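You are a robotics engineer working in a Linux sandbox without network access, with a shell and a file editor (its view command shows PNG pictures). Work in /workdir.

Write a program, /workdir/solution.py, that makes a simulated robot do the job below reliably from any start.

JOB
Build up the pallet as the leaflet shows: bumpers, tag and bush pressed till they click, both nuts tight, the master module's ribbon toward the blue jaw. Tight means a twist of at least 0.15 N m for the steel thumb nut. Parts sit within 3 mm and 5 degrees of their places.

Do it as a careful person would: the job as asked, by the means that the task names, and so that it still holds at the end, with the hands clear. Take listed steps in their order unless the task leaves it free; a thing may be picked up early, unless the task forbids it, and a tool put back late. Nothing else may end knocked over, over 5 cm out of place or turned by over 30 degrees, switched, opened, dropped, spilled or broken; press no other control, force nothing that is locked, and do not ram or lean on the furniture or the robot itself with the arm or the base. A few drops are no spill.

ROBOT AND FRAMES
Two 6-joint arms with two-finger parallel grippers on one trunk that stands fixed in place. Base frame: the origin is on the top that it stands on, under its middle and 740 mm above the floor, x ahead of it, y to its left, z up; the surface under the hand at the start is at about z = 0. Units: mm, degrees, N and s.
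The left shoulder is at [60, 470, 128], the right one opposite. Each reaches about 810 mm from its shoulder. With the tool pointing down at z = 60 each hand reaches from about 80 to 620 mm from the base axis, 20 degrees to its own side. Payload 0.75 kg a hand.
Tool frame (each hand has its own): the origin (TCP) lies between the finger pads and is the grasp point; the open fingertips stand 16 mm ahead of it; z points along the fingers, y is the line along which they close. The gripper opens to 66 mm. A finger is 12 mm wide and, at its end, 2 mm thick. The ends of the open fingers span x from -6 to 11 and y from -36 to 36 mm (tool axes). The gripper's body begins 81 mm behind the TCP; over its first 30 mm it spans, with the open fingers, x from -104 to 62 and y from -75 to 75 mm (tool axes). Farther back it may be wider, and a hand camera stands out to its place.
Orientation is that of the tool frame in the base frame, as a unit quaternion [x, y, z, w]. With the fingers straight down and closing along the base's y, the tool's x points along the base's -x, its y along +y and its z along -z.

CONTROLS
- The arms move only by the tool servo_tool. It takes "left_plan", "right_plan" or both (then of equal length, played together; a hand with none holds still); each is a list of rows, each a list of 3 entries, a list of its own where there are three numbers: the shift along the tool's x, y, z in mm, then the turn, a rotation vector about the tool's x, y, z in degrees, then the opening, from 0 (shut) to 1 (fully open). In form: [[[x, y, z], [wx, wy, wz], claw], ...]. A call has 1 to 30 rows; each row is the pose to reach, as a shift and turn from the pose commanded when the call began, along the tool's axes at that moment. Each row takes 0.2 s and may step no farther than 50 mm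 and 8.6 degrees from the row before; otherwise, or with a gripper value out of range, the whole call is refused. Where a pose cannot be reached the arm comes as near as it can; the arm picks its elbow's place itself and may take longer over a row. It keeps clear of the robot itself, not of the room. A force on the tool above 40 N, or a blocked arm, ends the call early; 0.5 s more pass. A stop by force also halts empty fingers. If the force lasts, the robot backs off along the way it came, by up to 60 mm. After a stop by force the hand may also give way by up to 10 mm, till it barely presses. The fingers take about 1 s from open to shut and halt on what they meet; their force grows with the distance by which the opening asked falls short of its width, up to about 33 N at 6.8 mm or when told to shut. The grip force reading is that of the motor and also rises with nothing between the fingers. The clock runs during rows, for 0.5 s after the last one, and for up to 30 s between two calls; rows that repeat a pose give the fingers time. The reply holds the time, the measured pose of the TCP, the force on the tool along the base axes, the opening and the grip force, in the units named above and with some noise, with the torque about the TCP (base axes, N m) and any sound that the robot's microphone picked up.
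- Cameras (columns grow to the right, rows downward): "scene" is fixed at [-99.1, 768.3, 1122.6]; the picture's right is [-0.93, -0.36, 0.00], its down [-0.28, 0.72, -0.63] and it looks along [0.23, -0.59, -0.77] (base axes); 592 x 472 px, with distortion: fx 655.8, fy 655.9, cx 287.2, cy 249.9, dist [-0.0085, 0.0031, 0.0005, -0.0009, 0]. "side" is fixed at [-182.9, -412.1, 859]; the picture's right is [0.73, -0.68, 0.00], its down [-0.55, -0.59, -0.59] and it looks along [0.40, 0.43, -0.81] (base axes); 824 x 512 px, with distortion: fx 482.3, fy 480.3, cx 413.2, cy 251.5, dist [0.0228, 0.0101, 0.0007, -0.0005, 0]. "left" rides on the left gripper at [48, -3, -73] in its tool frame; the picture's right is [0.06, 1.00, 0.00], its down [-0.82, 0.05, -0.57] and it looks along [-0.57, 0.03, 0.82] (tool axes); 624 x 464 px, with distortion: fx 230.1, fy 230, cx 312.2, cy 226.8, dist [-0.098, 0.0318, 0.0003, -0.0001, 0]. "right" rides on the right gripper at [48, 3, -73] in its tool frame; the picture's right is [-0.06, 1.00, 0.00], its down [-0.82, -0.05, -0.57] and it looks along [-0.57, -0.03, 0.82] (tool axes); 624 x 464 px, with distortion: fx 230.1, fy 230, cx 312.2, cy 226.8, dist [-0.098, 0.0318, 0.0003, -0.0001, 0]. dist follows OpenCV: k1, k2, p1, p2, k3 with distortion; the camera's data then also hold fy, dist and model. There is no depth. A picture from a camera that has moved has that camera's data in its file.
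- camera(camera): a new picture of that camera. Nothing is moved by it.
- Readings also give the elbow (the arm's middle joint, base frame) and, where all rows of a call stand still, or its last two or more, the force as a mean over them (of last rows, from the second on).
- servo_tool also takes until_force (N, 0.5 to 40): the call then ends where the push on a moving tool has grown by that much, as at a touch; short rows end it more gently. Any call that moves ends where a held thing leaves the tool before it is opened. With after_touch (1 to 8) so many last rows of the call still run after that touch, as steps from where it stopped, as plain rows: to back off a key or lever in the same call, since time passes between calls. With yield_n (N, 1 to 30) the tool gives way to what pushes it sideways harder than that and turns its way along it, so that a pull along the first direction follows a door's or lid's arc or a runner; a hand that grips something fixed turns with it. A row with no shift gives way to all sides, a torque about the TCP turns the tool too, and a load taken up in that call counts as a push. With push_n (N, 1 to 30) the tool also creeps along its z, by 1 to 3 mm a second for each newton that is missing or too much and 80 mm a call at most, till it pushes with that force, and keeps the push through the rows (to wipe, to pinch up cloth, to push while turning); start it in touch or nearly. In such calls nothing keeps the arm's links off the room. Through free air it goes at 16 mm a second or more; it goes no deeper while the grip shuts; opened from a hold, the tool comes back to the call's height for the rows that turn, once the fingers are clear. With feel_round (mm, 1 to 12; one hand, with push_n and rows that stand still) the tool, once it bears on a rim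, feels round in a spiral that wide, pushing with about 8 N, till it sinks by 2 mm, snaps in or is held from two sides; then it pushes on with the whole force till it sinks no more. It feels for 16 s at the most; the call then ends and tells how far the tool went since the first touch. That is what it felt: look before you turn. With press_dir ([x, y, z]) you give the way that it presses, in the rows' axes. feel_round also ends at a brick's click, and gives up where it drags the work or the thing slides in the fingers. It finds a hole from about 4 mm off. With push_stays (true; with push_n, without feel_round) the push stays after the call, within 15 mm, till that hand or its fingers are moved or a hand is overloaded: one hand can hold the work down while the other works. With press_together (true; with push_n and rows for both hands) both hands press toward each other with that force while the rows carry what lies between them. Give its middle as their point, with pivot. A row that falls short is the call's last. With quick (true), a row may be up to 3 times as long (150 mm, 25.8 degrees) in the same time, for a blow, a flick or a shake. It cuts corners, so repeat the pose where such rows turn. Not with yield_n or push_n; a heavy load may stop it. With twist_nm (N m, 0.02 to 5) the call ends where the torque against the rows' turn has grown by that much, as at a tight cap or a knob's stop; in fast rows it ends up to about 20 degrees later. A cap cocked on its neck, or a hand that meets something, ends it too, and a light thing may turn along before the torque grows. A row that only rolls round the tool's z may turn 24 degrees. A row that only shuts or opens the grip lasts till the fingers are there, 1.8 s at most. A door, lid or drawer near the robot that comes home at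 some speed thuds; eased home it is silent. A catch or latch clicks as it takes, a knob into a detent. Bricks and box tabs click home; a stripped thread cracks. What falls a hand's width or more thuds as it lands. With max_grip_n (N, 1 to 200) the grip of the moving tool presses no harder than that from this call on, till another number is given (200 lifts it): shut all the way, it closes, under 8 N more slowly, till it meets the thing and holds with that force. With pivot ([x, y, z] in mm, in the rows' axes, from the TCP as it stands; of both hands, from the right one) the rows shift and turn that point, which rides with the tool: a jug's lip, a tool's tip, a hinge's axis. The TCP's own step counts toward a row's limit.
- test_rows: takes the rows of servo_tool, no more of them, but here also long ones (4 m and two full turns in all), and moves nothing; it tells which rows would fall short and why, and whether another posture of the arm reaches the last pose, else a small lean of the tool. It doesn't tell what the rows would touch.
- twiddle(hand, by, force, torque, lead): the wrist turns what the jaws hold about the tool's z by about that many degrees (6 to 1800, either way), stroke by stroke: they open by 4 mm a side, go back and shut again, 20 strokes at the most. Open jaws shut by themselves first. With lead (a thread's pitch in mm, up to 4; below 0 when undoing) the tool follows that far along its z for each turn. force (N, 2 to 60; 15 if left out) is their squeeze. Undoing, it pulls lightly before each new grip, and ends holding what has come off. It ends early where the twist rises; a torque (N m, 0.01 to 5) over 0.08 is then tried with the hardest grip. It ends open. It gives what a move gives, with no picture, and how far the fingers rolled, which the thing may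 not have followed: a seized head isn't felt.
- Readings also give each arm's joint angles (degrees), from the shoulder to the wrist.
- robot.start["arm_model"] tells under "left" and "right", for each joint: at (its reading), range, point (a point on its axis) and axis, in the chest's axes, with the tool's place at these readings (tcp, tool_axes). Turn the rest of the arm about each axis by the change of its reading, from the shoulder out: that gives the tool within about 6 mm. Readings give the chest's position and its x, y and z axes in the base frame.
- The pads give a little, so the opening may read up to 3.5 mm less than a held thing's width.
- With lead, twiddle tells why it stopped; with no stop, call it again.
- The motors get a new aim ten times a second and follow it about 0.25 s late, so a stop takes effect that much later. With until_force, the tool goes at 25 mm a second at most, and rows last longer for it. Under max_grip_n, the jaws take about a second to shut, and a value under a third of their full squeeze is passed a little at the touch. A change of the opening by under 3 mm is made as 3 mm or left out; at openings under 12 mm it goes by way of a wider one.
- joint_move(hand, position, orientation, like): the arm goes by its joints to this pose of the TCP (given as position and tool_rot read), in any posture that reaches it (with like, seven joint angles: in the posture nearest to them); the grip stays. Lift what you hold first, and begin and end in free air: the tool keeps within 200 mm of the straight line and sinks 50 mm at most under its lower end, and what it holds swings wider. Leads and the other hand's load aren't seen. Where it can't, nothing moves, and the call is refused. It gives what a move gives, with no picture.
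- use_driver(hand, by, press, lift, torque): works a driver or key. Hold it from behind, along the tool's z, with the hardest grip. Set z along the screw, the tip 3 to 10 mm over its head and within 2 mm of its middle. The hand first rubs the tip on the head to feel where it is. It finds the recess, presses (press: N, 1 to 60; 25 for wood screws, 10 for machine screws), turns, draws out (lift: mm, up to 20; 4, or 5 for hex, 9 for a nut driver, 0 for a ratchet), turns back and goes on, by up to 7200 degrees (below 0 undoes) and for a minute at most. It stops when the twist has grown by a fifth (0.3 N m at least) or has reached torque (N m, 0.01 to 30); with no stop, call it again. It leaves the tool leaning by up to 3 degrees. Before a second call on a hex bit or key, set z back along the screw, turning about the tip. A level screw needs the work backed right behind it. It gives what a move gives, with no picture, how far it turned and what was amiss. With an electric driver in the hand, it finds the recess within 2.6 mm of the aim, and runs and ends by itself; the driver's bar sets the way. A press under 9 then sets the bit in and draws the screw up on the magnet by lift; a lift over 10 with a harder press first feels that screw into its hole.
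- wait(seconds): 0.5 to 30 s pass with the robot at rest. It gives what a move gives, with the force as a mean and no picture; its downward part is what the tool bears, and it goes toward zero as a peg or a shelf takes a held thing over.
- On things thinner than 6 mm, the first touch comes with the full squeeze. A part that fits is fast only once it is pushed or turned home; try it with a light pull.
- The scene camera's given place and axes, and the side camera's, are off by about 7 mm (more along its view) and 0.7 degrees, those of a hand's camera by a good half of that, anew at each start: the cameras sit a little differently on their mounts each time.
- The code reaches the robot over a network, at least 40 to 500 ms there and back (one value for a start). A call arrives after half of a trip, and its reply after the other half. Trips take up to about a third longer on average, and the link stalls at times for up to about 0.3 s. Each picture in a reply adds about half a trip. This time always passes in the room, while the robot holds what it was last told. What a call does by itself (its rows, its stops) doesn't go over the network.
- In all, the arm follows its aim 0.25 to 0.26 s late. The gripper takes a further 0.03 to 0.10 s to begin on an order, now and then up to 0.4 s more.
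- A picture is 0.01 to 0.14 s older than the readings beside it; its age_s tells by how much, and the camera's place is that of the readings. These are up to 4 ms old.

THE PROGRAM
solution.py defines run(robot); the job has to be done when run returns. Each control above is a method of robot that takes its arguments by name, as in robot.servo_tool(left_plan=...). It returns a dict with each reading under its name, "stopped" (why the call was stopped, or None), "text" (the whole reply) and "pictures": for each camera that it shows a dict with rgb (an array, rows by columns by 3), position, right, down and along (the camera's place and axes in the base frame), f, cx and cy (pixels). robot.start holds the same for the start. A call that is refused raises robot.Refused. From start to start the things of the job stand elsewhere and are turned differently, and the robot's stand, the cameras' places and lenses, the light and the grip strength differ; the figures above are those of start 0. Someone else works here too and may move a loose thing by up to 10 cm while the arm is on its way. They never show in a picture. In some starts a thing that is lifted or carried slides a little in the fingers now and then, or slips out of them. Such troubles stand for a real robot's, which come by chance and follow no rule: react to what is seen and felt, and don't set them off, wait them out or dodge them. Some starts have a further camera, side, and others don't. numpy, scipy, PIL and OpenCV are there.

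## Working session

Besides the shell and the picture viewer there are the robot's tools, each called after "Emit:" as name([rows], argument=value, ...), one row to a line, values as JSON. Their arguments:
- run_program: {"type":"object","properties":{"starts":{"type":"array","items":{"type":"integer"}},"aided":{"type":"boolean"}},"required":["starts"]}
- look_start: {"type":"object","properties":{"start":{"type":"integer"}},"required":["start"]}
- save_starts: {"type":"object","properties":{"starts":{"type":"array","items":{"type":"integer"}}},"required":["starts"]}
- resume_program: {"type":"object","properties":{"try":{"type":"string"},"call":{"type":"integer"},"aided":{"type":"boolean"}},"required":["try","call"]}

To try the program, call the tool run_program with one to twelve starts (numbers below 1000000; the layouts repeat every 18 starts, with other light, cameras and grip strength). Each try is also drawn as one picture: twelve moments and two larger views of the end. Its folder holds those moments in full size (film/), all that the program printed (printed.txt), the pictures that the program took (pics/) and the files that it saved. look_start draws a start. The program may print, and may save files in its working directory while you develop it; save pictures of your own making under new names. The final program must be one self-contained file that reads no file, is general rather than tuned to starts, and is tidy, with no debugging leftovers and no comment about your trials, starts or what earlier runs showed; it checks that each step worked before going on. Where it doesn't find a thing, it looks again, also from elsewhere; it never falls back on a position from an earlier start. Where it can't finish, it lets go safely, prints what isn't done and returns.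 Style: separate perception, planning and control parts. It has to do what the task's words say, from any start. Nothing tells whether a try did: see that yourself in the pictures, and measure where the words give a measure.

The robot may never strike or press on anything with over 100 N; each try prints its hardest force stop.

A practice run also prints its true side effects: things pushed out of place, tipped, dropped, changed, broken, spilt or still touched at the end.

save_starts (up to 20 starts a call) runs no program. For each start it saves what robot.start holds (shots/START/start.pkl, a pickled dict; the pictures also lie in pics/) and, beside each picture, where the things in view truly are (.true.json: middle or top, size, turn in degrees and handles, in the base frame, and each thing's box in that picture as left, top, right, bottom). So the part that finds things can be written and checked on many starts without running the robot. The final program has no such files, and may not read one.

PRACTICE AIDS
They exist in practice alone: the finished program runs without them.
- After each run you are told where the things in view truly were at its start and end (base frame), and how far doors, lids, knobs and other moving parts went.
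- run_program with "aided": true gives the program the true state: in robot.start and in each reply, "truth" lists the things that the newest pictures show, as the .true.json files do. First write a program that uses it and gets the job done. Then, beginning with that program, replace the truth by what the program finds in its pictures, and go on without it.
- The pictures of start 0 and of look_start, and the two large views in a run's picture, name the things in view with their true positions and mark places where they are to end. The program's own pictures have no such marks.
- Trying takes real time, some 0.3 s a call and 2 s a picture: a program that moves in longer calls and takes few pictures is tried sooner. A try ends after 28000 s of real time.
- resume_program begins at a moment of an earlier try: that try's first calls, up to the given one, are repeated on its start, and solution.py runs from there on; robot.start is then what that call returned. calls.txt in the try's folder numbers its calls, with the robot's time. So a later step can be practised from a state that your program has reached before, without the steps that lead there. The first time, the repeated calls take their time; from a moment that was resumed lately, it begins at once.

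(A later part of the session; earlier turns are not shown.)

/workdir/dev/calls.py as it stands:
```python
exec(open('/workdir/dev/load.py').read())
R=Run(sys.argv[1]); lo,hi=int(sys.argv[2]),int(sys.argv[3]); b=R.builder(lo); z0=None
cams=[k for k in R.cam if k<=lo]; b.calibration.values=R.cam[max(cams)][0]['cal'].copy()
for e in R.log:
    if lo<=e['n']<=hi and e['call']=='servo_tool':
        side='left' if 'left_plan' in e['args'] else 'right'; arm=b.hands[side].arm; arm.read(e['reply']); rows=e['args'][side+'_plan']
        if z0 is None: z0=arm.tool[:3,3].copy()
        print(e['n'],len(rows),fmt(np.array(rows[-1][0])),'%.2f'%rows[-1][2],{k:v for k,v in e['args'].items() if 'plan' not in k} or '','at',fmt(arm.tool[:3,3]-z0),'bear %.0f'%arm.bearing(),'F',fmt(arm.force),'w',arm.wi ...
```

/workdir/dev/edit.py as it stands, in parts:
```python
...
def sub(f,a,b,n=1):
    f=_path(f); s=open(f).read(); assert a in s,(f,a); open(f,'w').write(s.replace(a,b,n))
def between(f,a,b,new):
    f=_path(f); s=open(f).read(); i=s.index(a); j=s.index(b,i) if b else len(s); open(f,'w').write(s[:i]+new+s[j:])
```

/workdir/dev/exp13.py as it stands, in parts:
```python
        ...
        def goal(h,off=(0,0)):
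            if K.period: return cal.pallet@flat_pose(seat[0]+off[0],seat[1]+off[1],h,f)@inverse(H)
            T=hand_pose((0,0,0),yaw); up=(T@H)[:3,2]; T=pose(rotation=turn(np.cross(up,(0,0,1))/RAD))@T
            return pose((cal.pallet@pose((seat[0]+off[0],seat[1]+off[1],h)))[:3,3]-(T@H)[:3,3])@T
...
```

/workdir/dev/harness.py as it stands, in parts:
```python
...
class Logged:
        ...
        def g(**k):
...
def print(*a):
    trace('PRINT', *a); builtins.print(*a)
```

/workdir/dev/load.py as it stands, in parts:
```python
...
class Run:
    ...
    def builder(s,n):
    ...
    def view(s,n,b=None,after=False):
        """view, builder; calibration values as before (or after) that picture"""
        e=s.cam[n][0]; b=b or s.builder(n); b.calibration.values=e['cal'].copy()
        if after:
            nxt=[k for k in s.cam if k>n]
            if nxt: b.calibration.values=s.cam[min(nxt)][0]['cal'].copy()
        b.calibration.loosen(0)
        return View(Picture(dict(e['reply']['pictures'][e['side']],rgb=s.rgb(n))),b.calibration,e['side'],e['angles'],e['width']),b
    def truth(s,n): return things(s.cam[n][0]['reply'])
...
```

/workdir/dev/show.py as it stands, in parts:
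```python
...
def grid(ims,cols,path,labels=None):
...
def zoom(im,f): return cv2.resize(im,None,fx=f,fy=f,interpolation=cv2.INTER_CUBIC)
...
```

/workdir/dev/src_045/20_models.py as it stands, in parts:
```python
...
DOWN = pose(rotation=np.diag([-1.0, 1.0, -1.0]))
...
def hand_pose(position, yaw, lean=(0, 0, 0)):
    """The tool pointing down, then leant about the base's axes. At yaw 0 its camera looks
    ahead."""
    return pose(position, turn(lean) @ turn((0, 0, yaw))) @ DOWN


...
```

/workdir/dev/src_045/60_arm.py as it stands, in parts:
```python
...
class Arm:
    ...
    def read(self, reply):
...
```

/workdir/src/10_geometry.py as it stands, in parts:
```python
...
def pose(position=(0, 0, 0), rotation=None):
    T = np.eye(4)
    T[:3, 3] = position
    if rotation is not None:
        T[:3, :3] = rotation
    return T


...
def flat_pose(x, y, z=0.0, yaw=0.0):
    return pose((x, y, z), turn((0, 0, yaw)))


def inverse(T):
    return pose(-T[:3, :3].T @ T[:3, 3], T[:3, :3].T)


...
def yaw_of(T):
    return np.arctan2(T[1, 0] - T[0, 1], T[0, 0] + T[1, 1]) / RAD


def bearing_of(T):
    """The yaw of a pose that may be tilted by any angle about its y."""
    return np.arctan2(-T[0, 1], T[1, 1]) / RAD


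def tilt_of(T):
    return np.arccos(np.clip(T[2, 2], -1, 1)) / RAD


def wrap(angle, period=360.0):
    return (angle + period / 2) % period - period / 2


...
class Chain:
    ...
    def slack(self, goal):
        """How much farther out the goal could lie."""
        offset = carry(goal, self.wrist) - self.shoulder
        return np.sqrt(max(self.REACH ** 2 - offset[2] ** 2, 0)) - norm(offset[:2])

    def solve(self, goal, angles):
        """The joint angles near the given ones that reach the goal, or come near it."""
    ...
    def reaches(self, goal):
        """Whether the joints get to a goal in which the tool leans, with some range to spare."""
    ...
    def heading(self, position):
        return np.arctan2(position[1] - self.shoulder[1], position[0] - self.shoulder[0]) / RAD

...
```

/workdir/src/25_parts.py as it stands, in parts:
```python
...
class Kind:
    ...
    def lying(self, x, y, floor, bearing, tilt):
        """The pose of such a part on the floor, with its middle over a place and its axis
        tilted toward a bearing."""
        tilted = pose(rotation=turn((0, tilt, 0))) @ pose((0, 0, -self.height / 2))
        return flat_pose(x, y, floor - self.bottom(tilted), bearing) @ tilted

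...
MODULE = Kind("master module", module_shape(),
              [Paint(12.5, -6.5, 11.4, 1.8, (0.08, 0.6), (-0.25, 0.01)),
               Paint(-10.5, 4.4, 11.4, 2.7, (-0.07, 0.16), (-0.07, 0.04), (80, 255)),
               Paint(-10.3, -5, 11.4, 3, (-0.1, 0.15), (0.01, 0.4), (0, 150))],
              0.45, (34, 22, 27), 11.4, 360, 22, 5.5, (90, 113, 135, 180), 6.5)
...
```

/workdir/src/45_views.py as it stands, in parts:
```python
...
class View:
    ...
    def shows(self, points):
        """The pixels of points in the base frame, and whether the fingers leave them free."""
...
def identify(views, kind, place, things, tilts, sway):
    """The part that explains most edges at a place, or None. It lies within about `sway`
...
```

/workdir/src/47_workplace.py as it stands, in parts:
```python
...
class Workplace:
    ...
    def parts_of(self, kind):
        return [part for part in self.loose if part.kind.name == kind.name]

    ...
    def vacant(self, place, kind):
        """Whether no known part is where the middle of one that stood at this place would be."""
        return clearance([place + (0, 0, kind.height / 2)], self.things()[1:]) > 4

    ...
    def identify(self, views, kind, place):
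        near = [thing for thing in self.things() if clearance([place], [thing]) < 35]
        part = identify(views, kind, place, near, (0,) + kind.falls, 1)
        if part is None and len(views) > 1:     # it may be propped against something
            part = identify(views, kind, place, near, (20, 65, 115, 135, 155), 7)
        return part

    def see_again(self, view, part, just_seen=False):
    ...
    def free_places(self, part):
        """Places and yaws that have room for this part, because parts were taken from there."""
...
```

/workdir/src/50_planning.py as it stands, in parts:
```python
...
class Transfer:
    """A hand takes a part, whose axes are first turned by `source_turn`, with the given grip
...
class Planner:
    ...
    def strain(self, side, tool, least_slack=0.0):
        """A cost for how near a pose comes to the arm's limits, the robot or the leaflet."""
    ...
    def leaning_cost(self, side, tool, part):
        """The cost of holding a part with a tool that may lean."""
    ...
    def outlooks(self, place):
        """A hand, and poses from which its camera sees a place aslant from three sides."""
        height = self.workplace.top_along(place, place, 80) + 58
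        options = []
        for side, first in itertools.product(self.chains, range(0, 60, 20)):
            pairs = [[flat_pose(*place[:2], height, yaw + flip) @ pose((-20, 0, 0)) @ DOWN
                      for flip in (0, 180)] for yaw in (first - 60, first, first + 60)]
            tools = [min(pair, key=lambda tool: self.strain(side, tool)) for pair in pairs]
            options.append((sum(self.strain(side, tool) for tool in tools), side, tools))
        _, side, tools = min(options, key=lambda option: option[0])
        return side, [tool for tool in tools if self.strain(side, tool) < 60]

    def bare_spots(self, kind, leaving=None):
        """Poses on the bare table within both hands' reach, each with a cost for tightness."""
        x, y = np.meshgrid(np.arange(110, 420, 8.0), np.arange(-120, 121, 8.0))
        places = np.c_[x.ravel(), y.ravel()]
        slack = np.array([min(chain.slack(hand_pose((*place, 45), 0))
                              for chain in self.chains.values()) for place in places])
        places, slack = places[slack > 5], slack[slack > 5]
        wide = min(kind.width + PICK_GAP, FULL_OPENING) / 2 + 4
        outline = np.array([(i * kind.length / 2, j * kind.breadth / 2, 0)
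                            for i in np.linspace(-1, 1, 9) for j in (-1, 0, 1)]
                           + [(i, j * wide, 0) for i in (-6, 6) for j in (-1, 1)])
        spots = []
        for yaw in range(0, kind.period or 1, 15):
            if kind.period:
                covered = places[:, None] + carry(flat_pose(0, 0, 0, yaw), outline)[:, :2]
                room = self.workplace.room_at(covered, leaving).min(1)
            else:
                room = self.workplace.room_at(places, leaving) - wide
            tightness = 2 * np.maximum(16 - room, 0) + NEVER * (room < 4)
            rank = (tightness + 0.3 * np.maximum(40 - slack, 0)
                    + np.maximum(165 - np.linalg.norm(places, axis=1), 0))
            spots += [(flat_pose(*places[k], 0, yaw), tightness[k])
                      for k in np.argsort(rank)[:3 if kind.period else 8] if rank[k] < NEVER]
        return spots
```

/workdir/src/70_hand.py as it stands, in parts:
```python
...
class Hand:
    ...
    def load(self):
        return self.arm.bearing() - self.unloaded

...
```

```bash
cd /workdir; cat src/30_edges.py; cat dev/load.py; cat dev/peek.py
```

```text
# ======================================================================================
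# Perception: pictures, and fitting shapes to their edges
# ======================================================================================

def edge_field(image, blur, half_contrast=12.0):
    """The edges of a colour image as vectors at twice the angle of their normals. Their
    length nears 1 for all edges that are well above the given contrast."""
    dx, dy = (cv2.Sobel(image, cv2.CV_32F, k, 1 - k, scale=1 / 8) for k in (1, 0))
    xx, yy, xy = ((a * b).sum(2) for a, b in ((dx, dx), (dy, dy), (dx, dy)))
    field = np.dstack([xx - yy, 2 * xy]) / (xx + yy + half_contrast ** 2)[:, :, None]
    return cv2.GaussianBlur(field, (0, 0), blur)


def doubled(normals):
    x, y = normals.T
    return np.c_[x * x - y * y, 2 * x * y]


class Picture:
    """A picture with its lens. Camera axes: x to the right, y down, z along the view."""

    def __init__(self, data):
        self.rgb = np.asarray(data["rgb"])[:, :, :3]
        self.smooth = cv2.GaussianBlur(self.rgb.astype(np.float32), (0, 0), 0.6)
        self.height, self.width = self.rgb.shape[:2]
        self.focal = np.array([data["f"], data.get("fy", data["f"])], float)
        self.centre = np.array([data["cx"], data["cy"]], float)
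        self.dist = np.array(data.get("dist", np.zeros(5)), float)
        axes = np.array([data["right"], data["down"], data["along"]], float).T
        self.given = pose(data["position"], Rotation.from_matrix(axes).as_matrix())
        self.edges = edge_field(self.smooth, 0.7)

    def project(self, points):
        depth = np.maximum(points[:, 2], 1e-3)
        x, y = points[:, 0] / depth, points[:, 1] / depth
        k1, k2, p1, p2, k3 = self.dist
        r2 = x * x + y * y
        gain = 1 + np.minimum(r2, 4) * (k1 + np.minimum(r2, 4) * (k2 + np.minimum(r2, 4) * k3))
        return np.c_[x * gain + 2 * p1 * x * y + p2 * (r2 + 2 * x * x),
                     y * gain + p1 * (r2 + 2 * y * y) + 2 * p2 * x * y] * self.focal + self.centre

    def inside(self, pixels, border=3):
        return ((pixels > border) & (pixels < (self.width - 1 - border,
                                               self.height - 1 - border))).all(1)

    def rays(self, pixels):
        lens = np.array([[self.focal[0], 0, self.centre[0]], [0, self.focal[1], self.centre[1]],
                         [0, 0, 1]])
        pixels = np.asarray(pixels, float).reshape(-1, 1, 2)
        criteria = (cv2.TERM_CRITERIA_COUNT, 30, 0)
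        flat = cv2.undistortPointsIter(pixels, lens, self.dist, None, None, criteria)[:, 0]
        return np.c_[flat, np.ones(len(flat))]

    def colours(self, pixels):
        """The colours at a 2-D array of pixel places."""
        return cv2.remap(self.smooth, pixels.astype(np.float32), None, cv2.INTER_CUBIC,
                         borderMode=cv2.BORDER_REPLICATE)


class Outline:
    """The visible edge points of a shape, each with the picture's contrast across it."""

    STEP = 0.5

    def __init__(self, picture, shape, placed, others, reach, spacing=2.5):
        eye = inverse(placed)[:3, 3]
        points, tangents, numbers = shape.edge_points(eye, spacing / picture.focal[0])
        seen = carry(placed, points)
        keep = (seen[:, 2] > 15) & picture.inside(picture.project(seen))
        keep &= ~shape.hides(points, eye, -0.12)
        for other, where, margin in others:
            back = inverse(where)
            keep[keep] = ~other.hides(carry(back, seen[keep]), back[:3, 3], margin)
        self.faint = shape.contrast
        self.points, self.numbers, seen = points[keep], numbers[keep], seen[keep]
        self.count = len(seen)
        if not self.count:
            return
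        self.pixels = picture.project(seen)
        rates = np.stack([(picture.project(seen + 0.01 * axis) - self.pixels) * 100
                          for axis in placed[:3, :3].T], axis=2)
        along = np.einsum("nij,nj->ni", rates, tangents[keep])
        along /= np.linalg.norm(along, axis=1, keepdims=True) + 1e-9
        self.normals = np.c_[along[:, 1], -along[:, 0]]
        by_shift = np.einsum("ni,nij->nj", self.normals, rates)
        self.jacobian = np.c_[by_shift, np.cross(self.points, by_shift) * RAD]
        self.flow = np.concatenate([rates, np.cross(self.points[:, None], rates) * RAD], axis=2)
        self.half = int(reach / self.STEP) + 2
        offsets = np.arange(-self.half - 1, self.half + 2) * self.STEP
        grid = self.pixels[:, None] + offsets[None, :, None] * self.normals[:, None]
        profile = sum(picture.colours(grid + s * along[:, None]) for s in (-0.9, 0, 0.9)) / 3
        self.slope = profile[:, 2:] - profile[:, :-2]
        self.contrast = np.linalg.norm(self.slope, axis=2)

    def peaks(self):
        """Offsets and strengths of the contrast's maxima; the strength is 0 elsewhere."""
        left, mid, right = self.contrast[:, :-2], self.contrast[:, 1:-1], self.contrast[:, 2:]
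        found = (mid > left) & (mid >= right)
        fine = 0.5 * (left - right) / np.minimum(left - 2 * mid + right, -1e-6)
        offsets = (np.arange(1 - self.half, self.half) + np.where(found, fine, 0)) * self.STEP
        return offsets, np.where(found, mid, 0)

    def matches(self, expected, width):
        """For each point the edge that best fits its expected offset, and a weight for it."""
        offsets, strength = self.peaks()
        merit = strength * np.exp(-0.5 * ((offsets - expected[:, None]) / (1.5 * width)) ** 2)
        pick = np.arange(self.count), merit.argmax(1)
        offset, strength = offsets[pick], strength[pick]
        weight = strength ** 4 / (strength ** 4 + self.faint ** 4)
        return offset, weight / (1 + ((offset - expected) / width) ** 2) ** 2

    def evidence(self, width):
        """Normal equations for the twist that moves the points onto their edges. Each edge
        may lie a little to one side as a whole, which is left out of the evidence."""
        offset, weight = self.matches(np.zeros(self.count), width)
        weight = weight / max(0.3, width / 2) ** 2
        J = self.jacobian
        members = (self.numbers[:, None] == np.unique(self.numbers)) * weight[:, None]
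        shared = J.T @ members
        scaled = shared / (members.sum(0) + 1 / max(0.15, width / 5) ** 2)
        return (J.T @ (weight[:, None] * J) - scaled @ shared.T,
                J.T @ (weight * offset) - scaled @ (members.T @ offset))

    def support(self):
        """The share of the points that lie on an edge."""
        return float(self.matches(np.zeros(self.count), 1.0)[1].mean()) if self.count else 0.0

    def least_support(self):
        """The same among the edges of the direction that is borne out worst."""
        weight, N = self.matches(np.zeros(self.count), 1.0)[1], self.normals
        shares = np.linalg.solve(N.T @ N + np.eye(2), N.T @ (weight[:, None] * N))
        return float(np.linalg.eigvals(shares).real.min())


class Fit:
    """The pose of a shape in the camera's axes that best suits the picture and a first guess.
    `spread` is the covariance of the guess, as a twist in the shape's axes."""

    FEWEST = 12

    def __init__(self, picture, shape, guess, spread, others=()):
        self.pose, self.spread, self.information = guess, spread, np.zeros((6, 6))
        self.support, self.count, self.outline = 0.0, 0, None
        self.surprise = 0.0  #dev
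        trust = np.linalg.inv(spread)
        if not self._search(picture, shape, spread, others):
            return
        for width in (1.6, 1.0, 0.7, 0.55):
            outline = Outline(picture, shape, self.pose, others, 2 + 2 * width)
            if outline.count < self.FEWEST:
                return
            self.information, pull = outline.evidence(width)
            pull += trust @ twist_between(self.pose, guess)
            self.pose = nudged(self.pose, np.linalg.solve(self.information + trust, pull))
        self.outline = Outline(picture, shape, self.pose, others, 3)
        self.support, self.count = self.outline.support(), self.outline.count
        self.spread = np.linalg.inv(self.information + trust)
        moved = twist_between(guess, self.pose)  #dev
        self.surprise = float(np.sqrt(moved @ trust @ moved))  #dev

    def _search(self, picture, shape, spread, others):
        """Tries many poses about the guess, in ever narrower rounds."""
        draws = np.random.default_rng(0).normal(size=(2500, 6))
        draws[0] = 0
        root = np.linalg.cholesky(spread)
        for scale in (1.2, 0.5, 0.22, 0.1):
            outline = Outline(picture, shape, self.pose, others, 1, 3.5)
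            if outline.count < self.FEWEST / 2:
                return False
            wander = scale * np.sqrt(((outline.jacobian @ root) ** 2).sum(1).mean())
            if wander < 0.6:
                break
            field = cv2.GaussianBlur(picture.edges, (0, 0), max(0.3, wander / 7))
            twists = scale * draws @ root.T
            pixels = outline.pixels + (twists @ outline.flow.reshape(-1, 6).T).reshape(
                len(twists), -1, 2)
            found = cv2.remap(field, pixels.astype(np.float32), None, cv2.INTER_LINEAR)
            merit = found.reshape(len(twists), -1) @ doubled(outline.normals).ravel()
            merit *= 1 - 0.006 * scale ** 2 * (draws ** 2).sum(1)
            self.pose = nudged(self.pose, twists[merit.argmax()])
        return True


def variances(*deviations):
    return np.diag(np.square(np.array(deviations, float)))
import glob,pickle,sys,os,json,time
for f in sorted(glob.glob('/workdir/src/[0-8]*.py')): exec(compile(open(f).read(),f,'exec'))
exec(open('/workdir/dev/show.py').read())
exec(open('/workdir/dev/harness.py').read().split('import builtins')[0])
import copy
def trace(*a):
    if VERBOSE: print(' '.join(fmt(v) for v in a))
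VERBOSE=False
np.set_printoptions(precision=2,suppress=True,linewidth=200)
def draw(pic,outs,f=2,crop=None):
    im=zoom(pic.rgb,f).copy()
    for o in outs:
        if o is None or not o.count: continue
        off,w=o.matches(np.zeros(o.count),0.8)
        for p,ww in zip(o.pixels,w):
            cv2.circle(im,tuple(np.round(((p+.5)*f-.5)*8).astype(int)),7,(0,255,0) if ww>.4 else (255,0,0),-1,cv2.LINE_AA,3)
    if crop is not None: im=im[int(crop[1]*f):int(crop[3]*f),int(crop[0]*f):int(crop[2]*f)]
    return im
class Run:
    def __init__(s,d):
        s.d=d; p='/workdir/runs/'+d
        s.log=pickle.load(open(p+'/log.pkl','rb')); s.states=pickle.load(open(p+'/states.pkl','rb'))
        cams=[e for e in s.log if e['call']=='camera']
        fs=sorted([f for f in glob.glob(p+'/pics/*.png') if not os.path.basename(f).startswith('000_')],key=lambda f:int(os.path.basename(f).split('_')[0]))[-len(cams):]
        s.cam={e['n']:(e,f) for e,f in zip(cams,fs)}
        s.lines=[(int(l.split()[0]),l.rstrip()) for l in open(p+'/trace.txt') if l[0].isdigit()]
    def rgb(s,n): return cv2.imread(s.cam[n][1])[:,:,::-1].copy()
    def builder(s,n):
        if not s.states:
            b=Run('026_start18').builder(0); b.workplace.loose=[]
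            for i,e in enumerate(s.log):
                if e['call']=='camera' and i and s.log[i-1]['call']!='camera':
                    r=s.log[i-1]['reply']; sd=e['side']; d=e['reply']['pictures'][sd]
                    given=pose(d['position'],Rotation.from_matrix(np.array([d['right'],d['down'],d['along']],float).T).as_matrix())
                    b.calibration.mounts[sd]=inverse(pose(r[sd+'_position'],Rotation.from_quat(r[sd+'_tool_rot']).as_matrix()))@given
            return b
        ks=[k for k in s.states if k<n] or [min(s.states)]
        return load_state(zlib.decompress(s.states[max(ks)]),None)
    def view(s,n,b=None,after=False):
        """view, builder; calibration values as before (or after) that picture"""
        e=s.cam[n][0]; b=b or s.builder(n); b.calibration.values=e['cal'].copy()
        if after:
            nxt=[k for k in s.cam if k>n]
            if nxt: b.calibration.values=s.cam[min(nxt)][0]['cal'].copy()
        b.calibration.loosen(0)
        return View(Picture(dict(e['reply']['pictures'][e['side']],rgb=s.rgb(n))),b.calibration,e['side'],e['angles'],e['width']),b
    def truth(s,n): return things(s.cam[n][0]['reply'])
class Refused(Exception): pass
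exec(open('/workdir/dev/load.py').read())
ims=[];lab=[]; x0,y0,x1,y1=map(int,sys.argv[3].split(','))
for a in sys.argv[4:]:
    d,ns=a.split(':'); R=Run(d)
    for n in ns.split(','):
        n=min(R.cam,key=lambda k:abs(k-int(n))); ims.append(zoom(R.rgb(n)[y0:y1,x0:x1].copy(),float(sys.argv[2]))); lab.append(d[-4:]+':'+str(n))
grid(ims,int(sys.argv[1]),'/tmp/a.png',lab)
```

```bash
cd /workdir; cat > /tmp/v1.py <<'E'
exec(open('/workdir/dev/load.py').read())
def crop(R,n,place,r=45,f=4):
    v,b=R.view(n); px,_=v.shows(np.array([place],float)); x,y=px[0].astype(int)
    im=cv2.copyMakeBorder(v.picture.rgb,r,r,r,r,cv2.BORDER_CONSTANT)[y:y+2*r,x:x+2*r]
    return zoom(np.ascontiguousarray(im),f)
ims=[];lab=[]
for d,end,place in (('046_start130',755,(199,-409,10)),('046_start131',801,(309,-311,10)),('046_start131',370,(118,-5,7)),('046_start130',793,(217,-78,20))):
    R=Run(d); ns=sorted(k for k in R.cam if k<=end)[-3:]
    for n in ns: ims.append(crop(R,n,place)); lab.append(d[-3:]+':'+str(n))
grid(ims,3,'/tmp/a.png',lab)
E
OMP_NUM_THREADS=1 python3 /tmp/v1.py; grep -E "^(36[3-9]|370) " runs/046_start131/trace.txt | cut -c1-200;  grep -E "^(75[0-5]) " runs/046_start130/trace.txt | cut -c1-200
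```

```text
363 DROP data tag [158.0 64.0 0.0] 47.75 47.95 180
364 PRINT DROPPED data tag
364 STATE
367 identify ta tag [118.1 -5.6 6.1] 178.68 0.01 24 (47) (0.61) 14.45 round 0.48 hue 1.00
370 EXAMINED data tag [118.1 -5.6 3.0] False truth (((117.00 -4.00 7.00) 180))
750 DROP steel thumb nut [255.8 -431.3 1.3] 54.59 68.11 0
751 PRINT DROPPED steel thumb nut
751 STATE
755 EXAMINED steel thumb nut [198.7 -409.6 3.0] False truth (((197.00 -408.00 12.00) 180))
755 identify mb nut [198.6 -409.6 12.1] 1.65 -0.01 26 (54) (0.79) 26.70 round 0.75 hue 0.86
755 identify mb nut [361.3 -386.9 15.3] 41.68 8.26 26 (46) (0.44) 6.54 round 0.06 hue 0.83Traceback (most recent call last):
  File "/tmp/v1.py", line 9, in <module>
    for n in ns: ims.append(crop(R,n,place)); lab.append(d[-3:]+':'+str(n))
                            ~~~~^^^^^^^^^^^
  File "/tmp/v1.py", line 5, in crop
    return zoom(np.ascontiguousarray(im),f)
  File "<string>", line 12, in zoom
cv2.error: OpenCV(4.12.0) /io/opencv/modules/imgproc/src/resize.cpp:4208: error: (-215:Assertion failed) !ssize.empty() in function 'resize'
```

View /tmp/a.png

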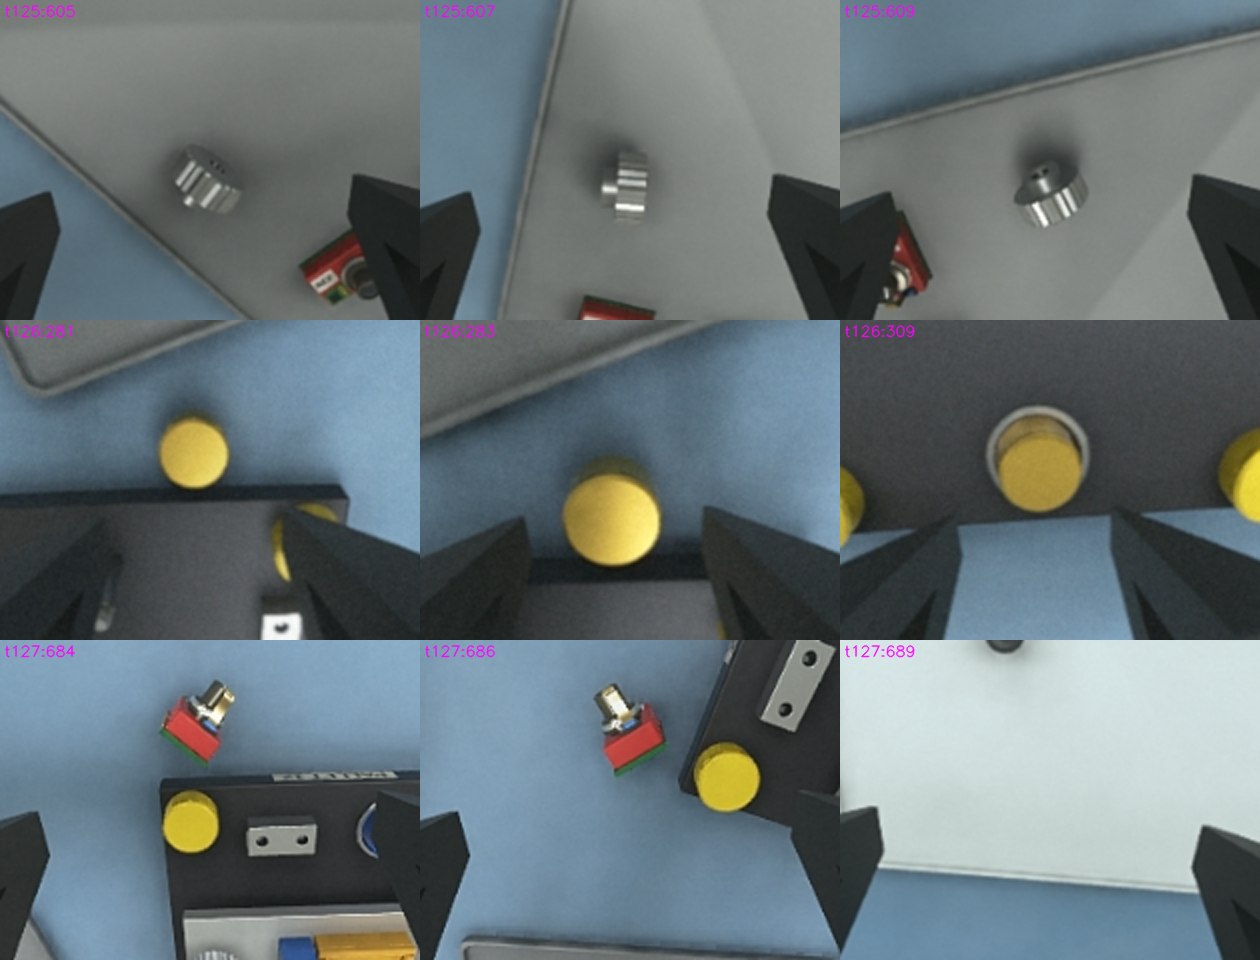

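```bash
cd /workdir; awk '$1>=670 && $1<=779' runs/046_start131/trace.txt | cut -c1-170 | head -60; python3 - <<'E'
exec(open('/workdir/dev/load.py').read())
R=Run('046_start131')
for n in sorted(R.cam):
    if 676<n<700: print(n,[ (t['centre'],t.get('tilt'),t.get('turn')) for t in R.truth(n) if 'plate' in t['name'] or 'pallet' in t['name']])
E
OMP_NUM_THREADS=1 python3 dev/peek.py 2 1 0,0,624,464 046_start131:683,685,712,775
```

```text
670 at seat ((0.92 57 [-0.3 -0.0 1.2 0.1 -0.3 -0.0]) (0.94 56 [-0.4 0.0 1.9 0.1 -0.5 -0.0]))
670 TRUTH [-0.4 -0.6] (14.00 34.00) 0 -13.00
670 STATE
670 ===== left nest plate at (0, 0) [323.0 309.4 4.8] 10.77
674 again nest plate 0.63 220 [-3.6 0.1 -1.3 -0.2 -0.3 0.3]
676 again nest plate 0.65 262 [-0.3 -0.3 0.1 -0.1 0.1 0.1]
677   low [-0.7 -1.3 0.9 0.0] 0.00 6.09 
678   low [-0.3 -0.2 -0.2 0.2] -0.23 6.45 
679 closed 53.50 [0.0 -0.4 0.2 0.1 0.0 -0.1]
681 REPLY servo_tool {'stopped': 'stopped in row 11 (left hand): the held thing left the tool; the commanded pose is now the measured one'}
681 PRINT the nest plate slipped out of the fingers
681 STATE
683 plate 0.77 225 [224.0 3.7 12.1] 7.19
683 found 
685 found 
687 found 
689 found 
691 found 
693 found 
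695 found 
697 found 
699 found 
701 found 
703 found 
705 found 
707 found 
709 found 
712 found 
714 plate 0.47 95 [304.1 -249.2 48.5] 61.02
714 found 
716 plate 0.67 118 [372.4 -240.0 24.7] 50.92
716 found 
718 found 
720 found 
722 found 
724 found 
726 found 
728 found 
731 found 
733 found 
735 found 
737 found 
739 found 
741 found 
743 found 
745 found 
747 found 
749 found 
751 found 
753 found 
756 found 
758 found 
760 found 
762 found 
764 plate 0.38 237 [281.6 -291.4 83.8] 23.95
764 found 
766 plate 0.52 162 [309.3 -287.0 71.7] 39.80
766 found 
768 found 
770 found 
683 [([222.0, 4.0, 29.0], 146, None)]
685 [([222.0, 4.0, 29.0], 146, None)]
687 [([222.0, 4.0, 29.0], 146, None)]
689 [([222.0, 4.0, 29.0], 146, None)]
691 [([222.0, 4.0, 29.0], 146, None)]
693 [([222.0, 4.0, 29.0], 146, None)]
695 [([222.0, 4.0, 29.0], 146, None)]
697 [([222.0, 4.0, 29.0], 146, None)]
699 [([222.0, 4.0, 29.0], 146, None)]
```

View /tmp/a.png

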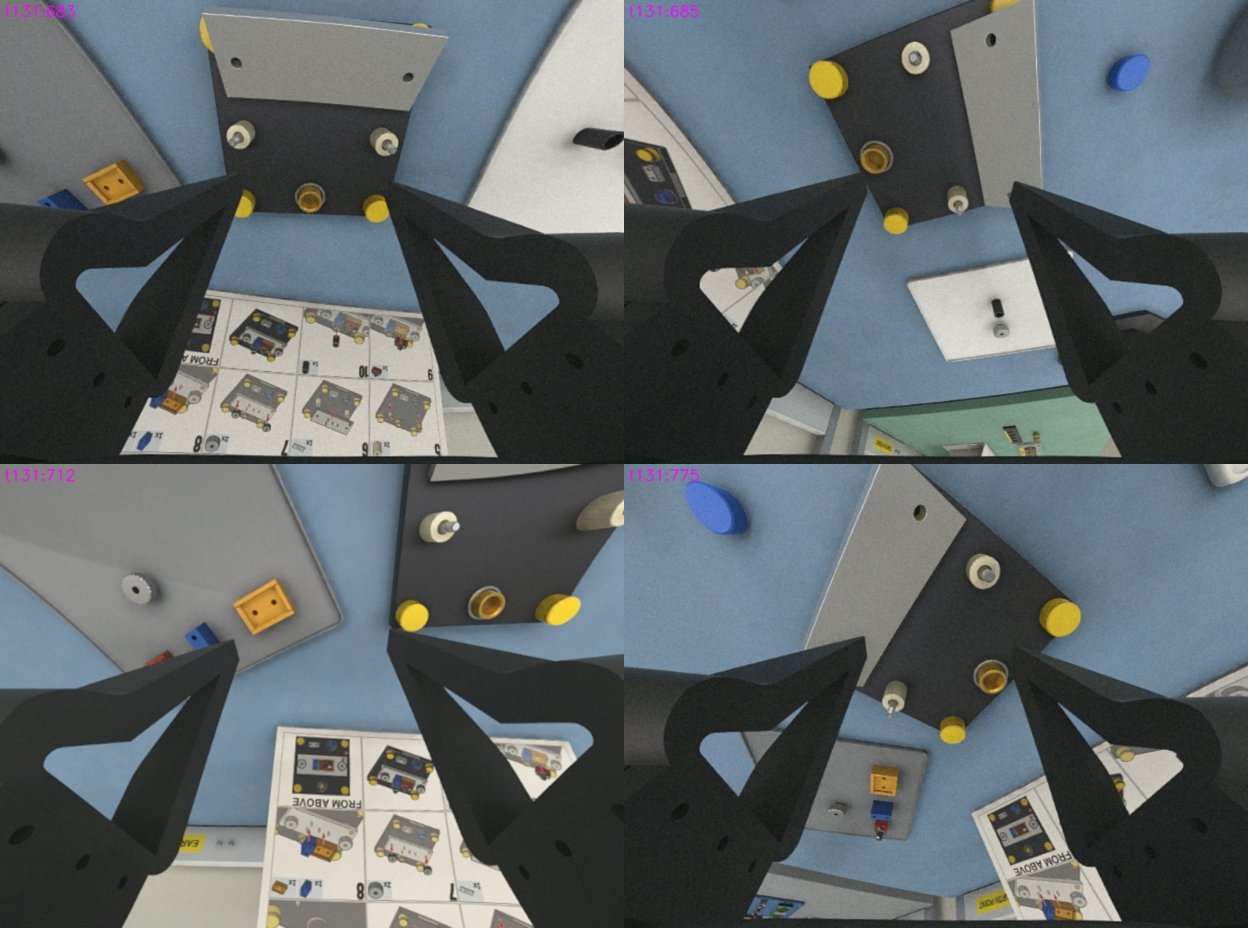

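```bash
cd /workdir; awk '$1>=1820 && $1<=1850' runs/046_start130/trace.txt | cut -c1-220 | head -40; OMP_NUM_THREADS=1 python3 dev/calls.py 046_start130 1820 1827; OMP_NUM_THREADS=1 python3 dev/peek.py 2 1 0,0,624,464 046_start130:1823,1825,1829,1721
```

```text
1820 identify sleeve [251.0 -427.8 12.6] 90.09 -90.93 15 (87 86 66) (0.74 0.74 0.80) 36.36 round 0.68 hue 1.00
1820 EXAMINED lens sleeve [249.9 -428.6 3.0] 90 truth (((247.00 -427.00 12.00) 90))
1820 STATE
1820 ===== right (relay [335.5 -395.4]) [251.0 -427.8 1.1] 32.09
1823 again lens sleeve 0.72 74 [2.7 -2.8 0.1 -0.7 0.3 -0.0]
1825 again lens sleeve 0.75 92 [-0.2 0.4 0.1 -0.1 -0.1 -0.0]
1826 REPLY servo_tool {'stopped': 'stopped in row 5 (right hand): the force on the tool passed its limit at 40 N (the readings are from after the stop); the commanded pose is now the measured one', 'right hand out of rea
1826 PRINT the arm was stopped by a force
1826 STATE
1826 ===== right (relay [335.5 -395.4]) [248.7 -427.9 -1.5] 41.94
1829 again lens sleeve 0.80 71 [0.2 -0.5 -1.9 -0.4 0.2 -0.0]
1831 again lens sleeve 0.84 94 [-0.3 0.3 0.5 -0.1 -0.3 -0.0]
1832 REPLY servo_tool {'stopped': 'stopped in row 5 (right hand): the force on the tool passed its limit at 43 N (the readings are from after the stop); the commanded pose is now the measured one'}
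1832 PRINT the arm was stopped by a force
1832 STATE
1832 ===== right (relay [335.5 -395.4]) [248.6 -426.5 -1.3] 41.19
1835 again lens sleeve 0.83 71 [0.6 1.3 -0.0 -0.0 0.1 -0.0]
1837 again lens sleeve 0.80 94 [-0.4 0.2 -0.4 -0.0 -0.0 0.0]
1838 REPLY servo_tool {'stopped': 'stopped in row 4 (right hand): the force on the tool passed its limit at 43 N (the readings are from after the stop); the commanded pose is now the measured one'}
1838 PRINT the arm was stopped by a force
1838 STATE
1838 ===== right (relay [335.5 -395.4]) [250.0 -426.1 -1.5] 38.73
1841 again lens sleeve 0.80 72 [0.2 -0.7 -1.6 0.1 -0.1 0.0]
1843 again lens sleeve 0.78 96 [-0.2 0.4 -0.2 -0.0 0.2 -0.0]
1844   low [4.3 -3.5 3.2 -0.5] 0.00 2.26 
1845   low [2.2 -1.0 1.8 -0.9] -0.71 3.28 
1846 REPLY servo_tool {'right hand out of reach, approached as far as the arm can': "row 1 (row 1: the arm would meet the robot's body; short by 3.0 mm and 1.0 degrees)"}
1846 PRINT the right arm fell short of its goal
1846 STATE
1846 ===== right (relay [335.5 -395.4]) [249.7 -424.4 -1.6] 78.67
1849 again lens sleeve 0.82 71 [0.3 -0.5 -0.4 -0.1 0.0 -0.0]
1821 30 [-65.3 12.1 -1.4] 0.47  at [0.0 0.0 0.0] bear 2 F [-3.7 5.0 -0.3] w 30.6  
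1822 2 [1.7 -0.2 -1.5] 0.47  at [-0.8 -2.3 0.6] bear 2 F [-4.3 4.1 -0.4] w 30.6  
1824 4 [3.8 4.9 45.1] 0.47  at [5.4 20.8 -27.4] bear 16 F [3.9 -5.7 17.7] w 30.1  
1826 5 [0.4 5.8 20.1] 0.47  at [11.8 26.0 -31.5] bear 17 F [-2.0 -10.9 18.1] w 31.0  stopped in row 5 (right hand):
1827 3 [-21.3 -2.6 -23.0] 0.47  at [10.3 27.0 -5.2] bear -6 F [-1.2 0.4 -6.3] w 31.5  
```

View /tmp/a.png

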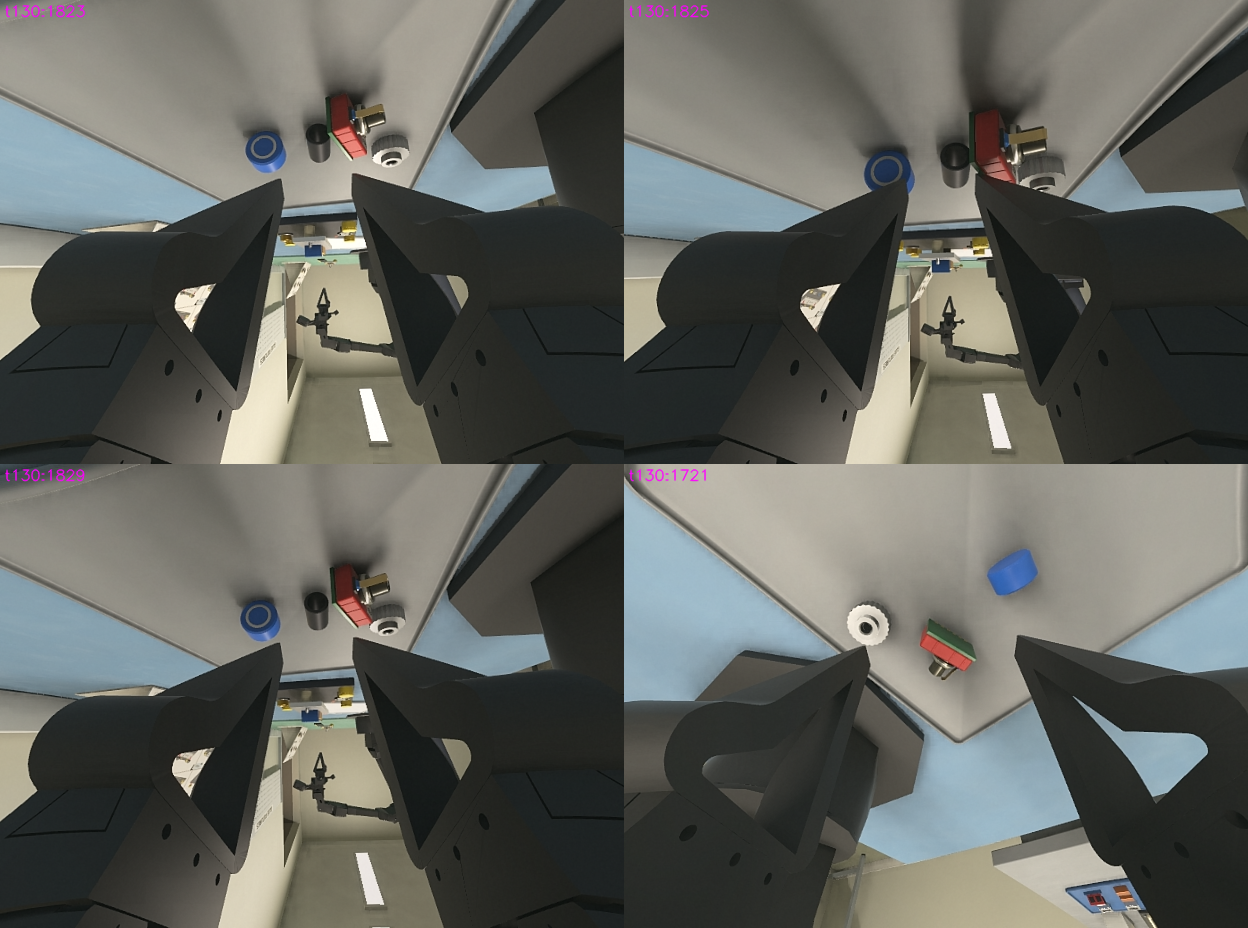

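```bash
cd /workdir; cat > /tmp/v2.py <<'E'
exec(open('/workdir/dev/load.py').read())
R=Run('046_start130'); b=R.builder(1722); w=b.workplace; pl=b.planner
print([(p.kind.name,p.position,tilt_of(p.pose),bearing_of(p.pose),p.kind.width) for p in w.loose])
if not w.parts_of(MODULE):
    print([k for k in R.states if 1700<k<1740])
part=w.parts_of(MODULE)[0]
for side,(grip,lean,back) in itertools.product(['right'],pl.RIGHTING):
    t=Transfer(0,side,part,grip,0,lean=lean); g=t.grasp; ch=pl.chains[side]
    print(grip,lean,back,'strain',pl.strain(side,g,10),'cost',pl.leaning_cost(side,g,part),'reach',ch.reaches(g),'roll',wrap(yaw_of(g@DOWN)-ch.heading(g[:3,3])), 'slack',ch.slack(g))
    left=max(90-lean-back,0)
    res=[]
    for place,bearing in w.free_places(part):
        spot=part.kind.lying(*place,bearing,left); tool=spot@inverse(t.source)@g
        res.append((round(pl.leaning_cost(side,tool,part)),ch.reaches(tool)))
    print('   ',sorted(res)[:8])
E
OMP_NUM_THREADS=1 python3 /tmp/v2.py; sed -n '/^class Chain/,$p' src/10_geometry.py | head -120
```

```text
[('lens sleeve', array([180.22, 112.54,   0.82]), np.float64(0.46539035684671287), np.float64(-0.0007680217186123165), 15), ('steel thumb nut', array([ 217.47, -103.83,   16.61]), np.float64(0.23433473129673668), np.float64(-0.0002100532966078461), 26)]
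[1701, 1713, 1721, 1729, 1737]
class Chain:
    """The six moving joints of an arm."""

    JOINTS = [0, 1, 3, 4, 5, 6]
    REACH = 599.0       # from the shoulder to the wrist, with the elbow still a little bent

    def __init__(self, model, chest):
        self.rest = np.array(model["at"], float)[self.JOINTS]
        self.limits = np.array(model["range"], float)[self.JOINTS]
        self.points = np.array(model["point"], float)[self.JOINTS] + chest
        axes = np.array(model["axis"], float)[self.JOINTS]
        self.axes = axes / np.linalg.norm(axes, axis=1, keepdims=True)
        self.tool = pose(np.array(model["tcp"]) + chest,
                         Rotation.from_matrix(np.array(model["tool_axes"]).T).as_matrix())
        self.shoulder = self.points[1]
        self.wrist = carry(inverse(self.tool), self.points[4])
        self.roll_sign = np.sign(self.axes[5] @ self.tool[:3, 2])

    def forward(self, angles):
        """The tool's pose, and its twist in base axes for a degree of each joint."""
        R, shift = np.eye(3), np.zeros(3)
        axes, points = np.empty((6, 3)), np.empty((6, 3))
        for k in range(6):
            axes[k], points[k] = R @ self.axes[k], R @ self.points[k] + shift
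            R = R @ turn(self.axes[k] * (angles[k] - self.rest[k]))
            shift = points[k] - R @ self.points[k]
        T = pose(shift, R) @ self.tool
        return T, np.vstack([np.cross(axes, T[:3, 3] - points).T * RAD, axes.T])

    def place(self, angles):
        return self.forward(angles)[0]

    def slack(self, goal):
        """How much farther out the goal could lie."""
        offset = carry(goal, self.wrist) - self.shoulder
        return np.sqrt(max(self.REACH ** 2 - offset[2] ** 2, 0)) - norm(offset[:2])

    def solve(self, goal, angles):
        """The joint angles near the given ones that reach the goal, or come near it."""
        outward = turn((0, 0, self.heading(carry(goal, self.wrist))))[:, 0]
        goal = pose(outward * min(self.slack(goal), 0)) @ goal
        angles = np.array(angles, float)
        for _ in range(60):
            T, J = self.forward(angles)
            miss = np.r_[goal[:3, 3] - T[:3, 3], turn_vector(goal[:3, :3] @ T[:3, :3].T)]
            step = np.linalg.solve(J.T @ J + 1e-4 * np.eye(6), J.T @ miss)
            size = np.abs(step).max()
            angles += step * min(1.0, 15 / max(size, 1e-9))
            angles[2] = max(angles[2], 20.0)
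            if size < 1e-3:
                break
        return angles

    def reaches(self, goal):
        """Whether the joints get to a goal in which the tool leans, with some range to spare."""
        angles = self.rest * (0, 1, 1, 1, 1, 0)
        angles = self.solve(hand_pose(goal[:3, 3], self.heading(goal[:3, 3])), angles)
        angles[5] = self.roll_sign * -wrap(yaw_of(goal @ DOWN) - self.heading(goal[:3, 3]))
        angles = self.solve(goal, angles)
        spare = np.minimum(angles - self.limits.min(1), self.limits.max(1) - angles).min()
        return bool(spare > 8 and angles[2] < 150 and abs(angles[3]) < 70 and angles[4] > 30
                    and self.slack(goal) > 10)

    def heading(self, position):
        return np.arctan2(position[1] - self.shoulder[1], position[0] - self.shoulder[0]) / RAD

    def span(self, position):
        return norm(np.asarray(position)[:2] - self.shoulder[:2])Traceback (most recent call last):
  File "/tmp/v2.py", line 6, in <module>
    part=w.parts_of(MODULE)[0]
         ~~~~~~~~~~~~~~~~~~^^^
IndexError: list index out of range
```

```bash
cd /workdir; python3 - <<'E'
s=open('/tmp/v2.py').read()
s=s.replace("part=w.parts_of(MODULE)[0]","""ns=sorted(k for k in R.cam if k<=1721)[-3:]
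views=[R.view(n,b)[0] for n in ns]
part=w.identify(views,MODULE,np.array([226.4,-450.6,3])); w.loose.append(part); print(part.position,tilt_of(part.pose),bearing_of(part.pose),part.kind.width)""")
open('/tmp/v2.py','w').write(s)
E
OMP_NUM_THREADS=1 python3 /tmp/v2.py
```

```text
[('lens sleeve', array([180.22, 112.54,   0.82]), np.float64(0.46539035684671287), np.float64(-0.0007680217186123165), 15), ('steel thumb nut', array([ 217.47, -103.83,   16.61]), np.float64(0.23433473129673668), np.float64(-0.0002100532966078461), 26)]
[1701, 1713, 1721, 1729, 1737]
[ 225.26 -449.51    0.42] 90.18984997899565 -156.07171871152954 34
0 0 43 strain 61.89001243091645 cost 61.89001243091645 reach False roll -163.52343316925928 slack 421.14842244176964
    [(4, False), (4, False), (4, False), (5, False), (5, False), (5, False), (5, False), (5, False)]
0 32 43 strain 70.8628829905914 cost 70.8628829905914 reach False roll -162.99989951846058 slack 524.9434925895382
    [(7, False), (7, False), (10, False), (11, False), (11, False), (11, False), (11, False), (11, False)]
180 0 32 strain 1.875123906835197 cost 1.875123906835197 reach False roll 15.850545468675591 slack 414.5793490542286
    [(1, False), (2, False), (2, False), (2, False), (2, False), (2, False), (2, False), (2, False)]
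180 43 32 strain 0.5790860222710638 cost 6.217255595695313 reach False roll 16.63241248395127 slack 543.0671515276132
    [(1, False), (2, False), (2, False), (2, False), (2, False), (2, False), (2, False), (2, False)]
```

```bash
cd /workdir; cat >> /tmp/v2.py <<'E'
ch=pl.chains['right']; print(ch.limits.T)
def ang(goal):
    angles = ch.rest * (0, 1, 1, 1, 1, 0)
    angles = ch.solve(hand_pose(goal[:3, 3], ch.heading(goal[:3, 3])), angles)
    angles[5] = ch.roll_sign * -wrap(yaw_of(goal @ DOWN) - ch.heading(goal[:3, 3]))
    return ch.solve(goal, angles)
for grip,lean in ((0,0),(0,32),(180,0),(180,20),(180,43)):
    print(grip,lean,ang(Transfer(0,'right',part,grip,0,lean=lean).grasp))
# the largest elbow angles that ordinary runs reached without complaint
import glob
best=[]
for d in sorted(glob.glob('/workdir/runs/04[56]_start*'))[:12]:
    log=pickle.load(open(d+'/log.pkl','rb'))
    for e in log:
        r=e.get('reply') or {}
        for s in ('left','right'):
            if s+'_joint angles' in r and e['call']=='servo_tool': best.append((r[s+'_joint angles'][3],any('out of reach' in k for k in r),d[-3:],e['n']))
best.sort(reverse=True); print(best[:12]); print([b for b in best if b[1]][:10])
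E
OMP_NUM_THREADS=1 python3 /tmp/v2.py | tail -10
```

```text
    [(1, False), (2, False), (2, False), (2, False), (2, False), (2, False), (2, False), (2, False)]
[[-175. -104.    2. -175. -105. -175.]
 [ 175.   70.  178.  175.  126.  175.]]
0 0 [  7.48 -20.47 153.61   0.01  46.81 163.48]
0 32 [-18.92 -40.44 173.31  45.33  30.48 100.69]
180 0 [  8.08 -18.99 152.44  -0.02  46.6  -15.89]
180 20 [ -2.36 -33.77 164.89  16.6   31.93 -39.16]
180 43 [ -38.39  -37.9   178.19   69.62   40.07 -118.54]
[(155.7, False, '208', 49), (155.7, False, '122', 49), (155.6, False, '208', 48), (155.6, False, '122', 48), (155.6, False, '120', 53), (155.5, False, '120', 52), (155.4, False, '210', 141), (155.4, False, '208', 47), (155.3, False, '210', 140), (155.2, False, '210', 139), (155.2, False, '122', 103), (155.2, False, '122', 102)]
[]
```

```bash
cd /workdir; cat > /tmp/e1.py <<'E'
exec(open('/workdir/dev/edit.py').read())
between('src/50_planning.py','        options = []\n        for side, first in itertools.product','    def bare_spots','''
        def easiest(side, yaw):
            tools = {(flip, back): flat_pose(*place[:2], height, yaw + flip)
                     @ pose((-20 - back, 0, 0)) @ DOWN for flip in (0, 180) for back in (0, 45, -35)}
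            return min(((self.strain(side, tool) + 0.3 * abs(back), tool)
                        for (_, back), tool in tools.items()), key=lambda view: view[0])

        side, views = min(((side, [easiest(side, first + yaw) for yaw in (-60, 0, 60)])
                           for side in self.chains for first in (0, 20, 40)),
                          key=lambda option: sum(cost for cost, _ in option[1]))
        return side, [tool for cost, tool in views if cost < 60]

''')
sub('src/47_workplace.py','''(20, 65, 115, 135, 155), 7)
        return part
''','''(20, 65, 115, 135, 155), 7)
        return part if part and self.vacant(part.position, kind) else None
''')
sub('src/10_geometry.py','angles[2] < 150','angles[2] < 157')
E
cat dev/edit.py; python3 /tmp/e1.py; sed -n '/def outlooks/,/def bare_spots/p' src/50_planning.py; awk 'length>100 && !/#dev/ {print FILENAME": "FNR}' src/*.py; OMP_NUM_THREADS=1 python3 - <<'E'
exec(open('/workdir/dev/load.py').read())
R=Run('046_start130')
for e in R.log:
    r=e.get('reply') or {}
    if any('out of reach' in k for k in r): print(e['n'],r['right_joint angles'],[r[k] for k in r if 'out of reach' in k])
E
```

```text
def _path(f): return f if '/' in f else '/workdir/src/'+f+('' if f.endswith('.py') else '.py')
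def sub(f,a,b,n=1):
    f=_path(f); s=open(f).read(); assert a in s,(f,a); open(f,'w').write(s.replace(a,b,n))
def between(f,a,b,new):
    f=_path(f); s=open(f).read(); i=s.index(a); j=s.index(b,i) if b else len(s); open(f,'w').write(s[:i]+new+s[j:])
    def outlooks(self, place):
        """A hand, and poses from which its camera sees a place aslant from three sides."""
        height = self.workplace.top_along(place, place, 80) + 58

        def easiest(side, yaw):
            tools = {(flip, back): flat_pose(*place[:2], height, yaw + flip)
                     @ pose((-20 - back, 0, 0)) @ DOWN for flip in (0, 180) for back in (0, 45, -35)}
            return min(((self.strain(side, tool) + 0.3 * abs(back), tool)
                        for (_, back), tool in tools.items()), key=lambda view: view[0])

        side, views = min(((side, [easiest(side, first + yaw) for yaw in (-60, 0, 60)])
                           for side in self.chains for first in (0, 20, 40)),
                          key=lambda option: sum(cost for cost, _ in option[1]))
        return side, [tool for cost, tool in views if cost < 60]

    def bare_spots(self, kind, leaving=None):
src/50_planning.py: 253
1826 [-31.4, -2.5, 0.0, 147.6, 44.4, 64.6, -149.2] ["row 4 (row 4: the arm would meet the robot's body; short by 7.0 mm and 1.0 degrees)"]
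1846 [-28.4, -0.6, 0.0, 149.7, 45.5, 62.2, -150.7] ["row 1 (row 1: the arm would meet the robot's body; short by 3.0 mm and 1.0 degrees)"]
```

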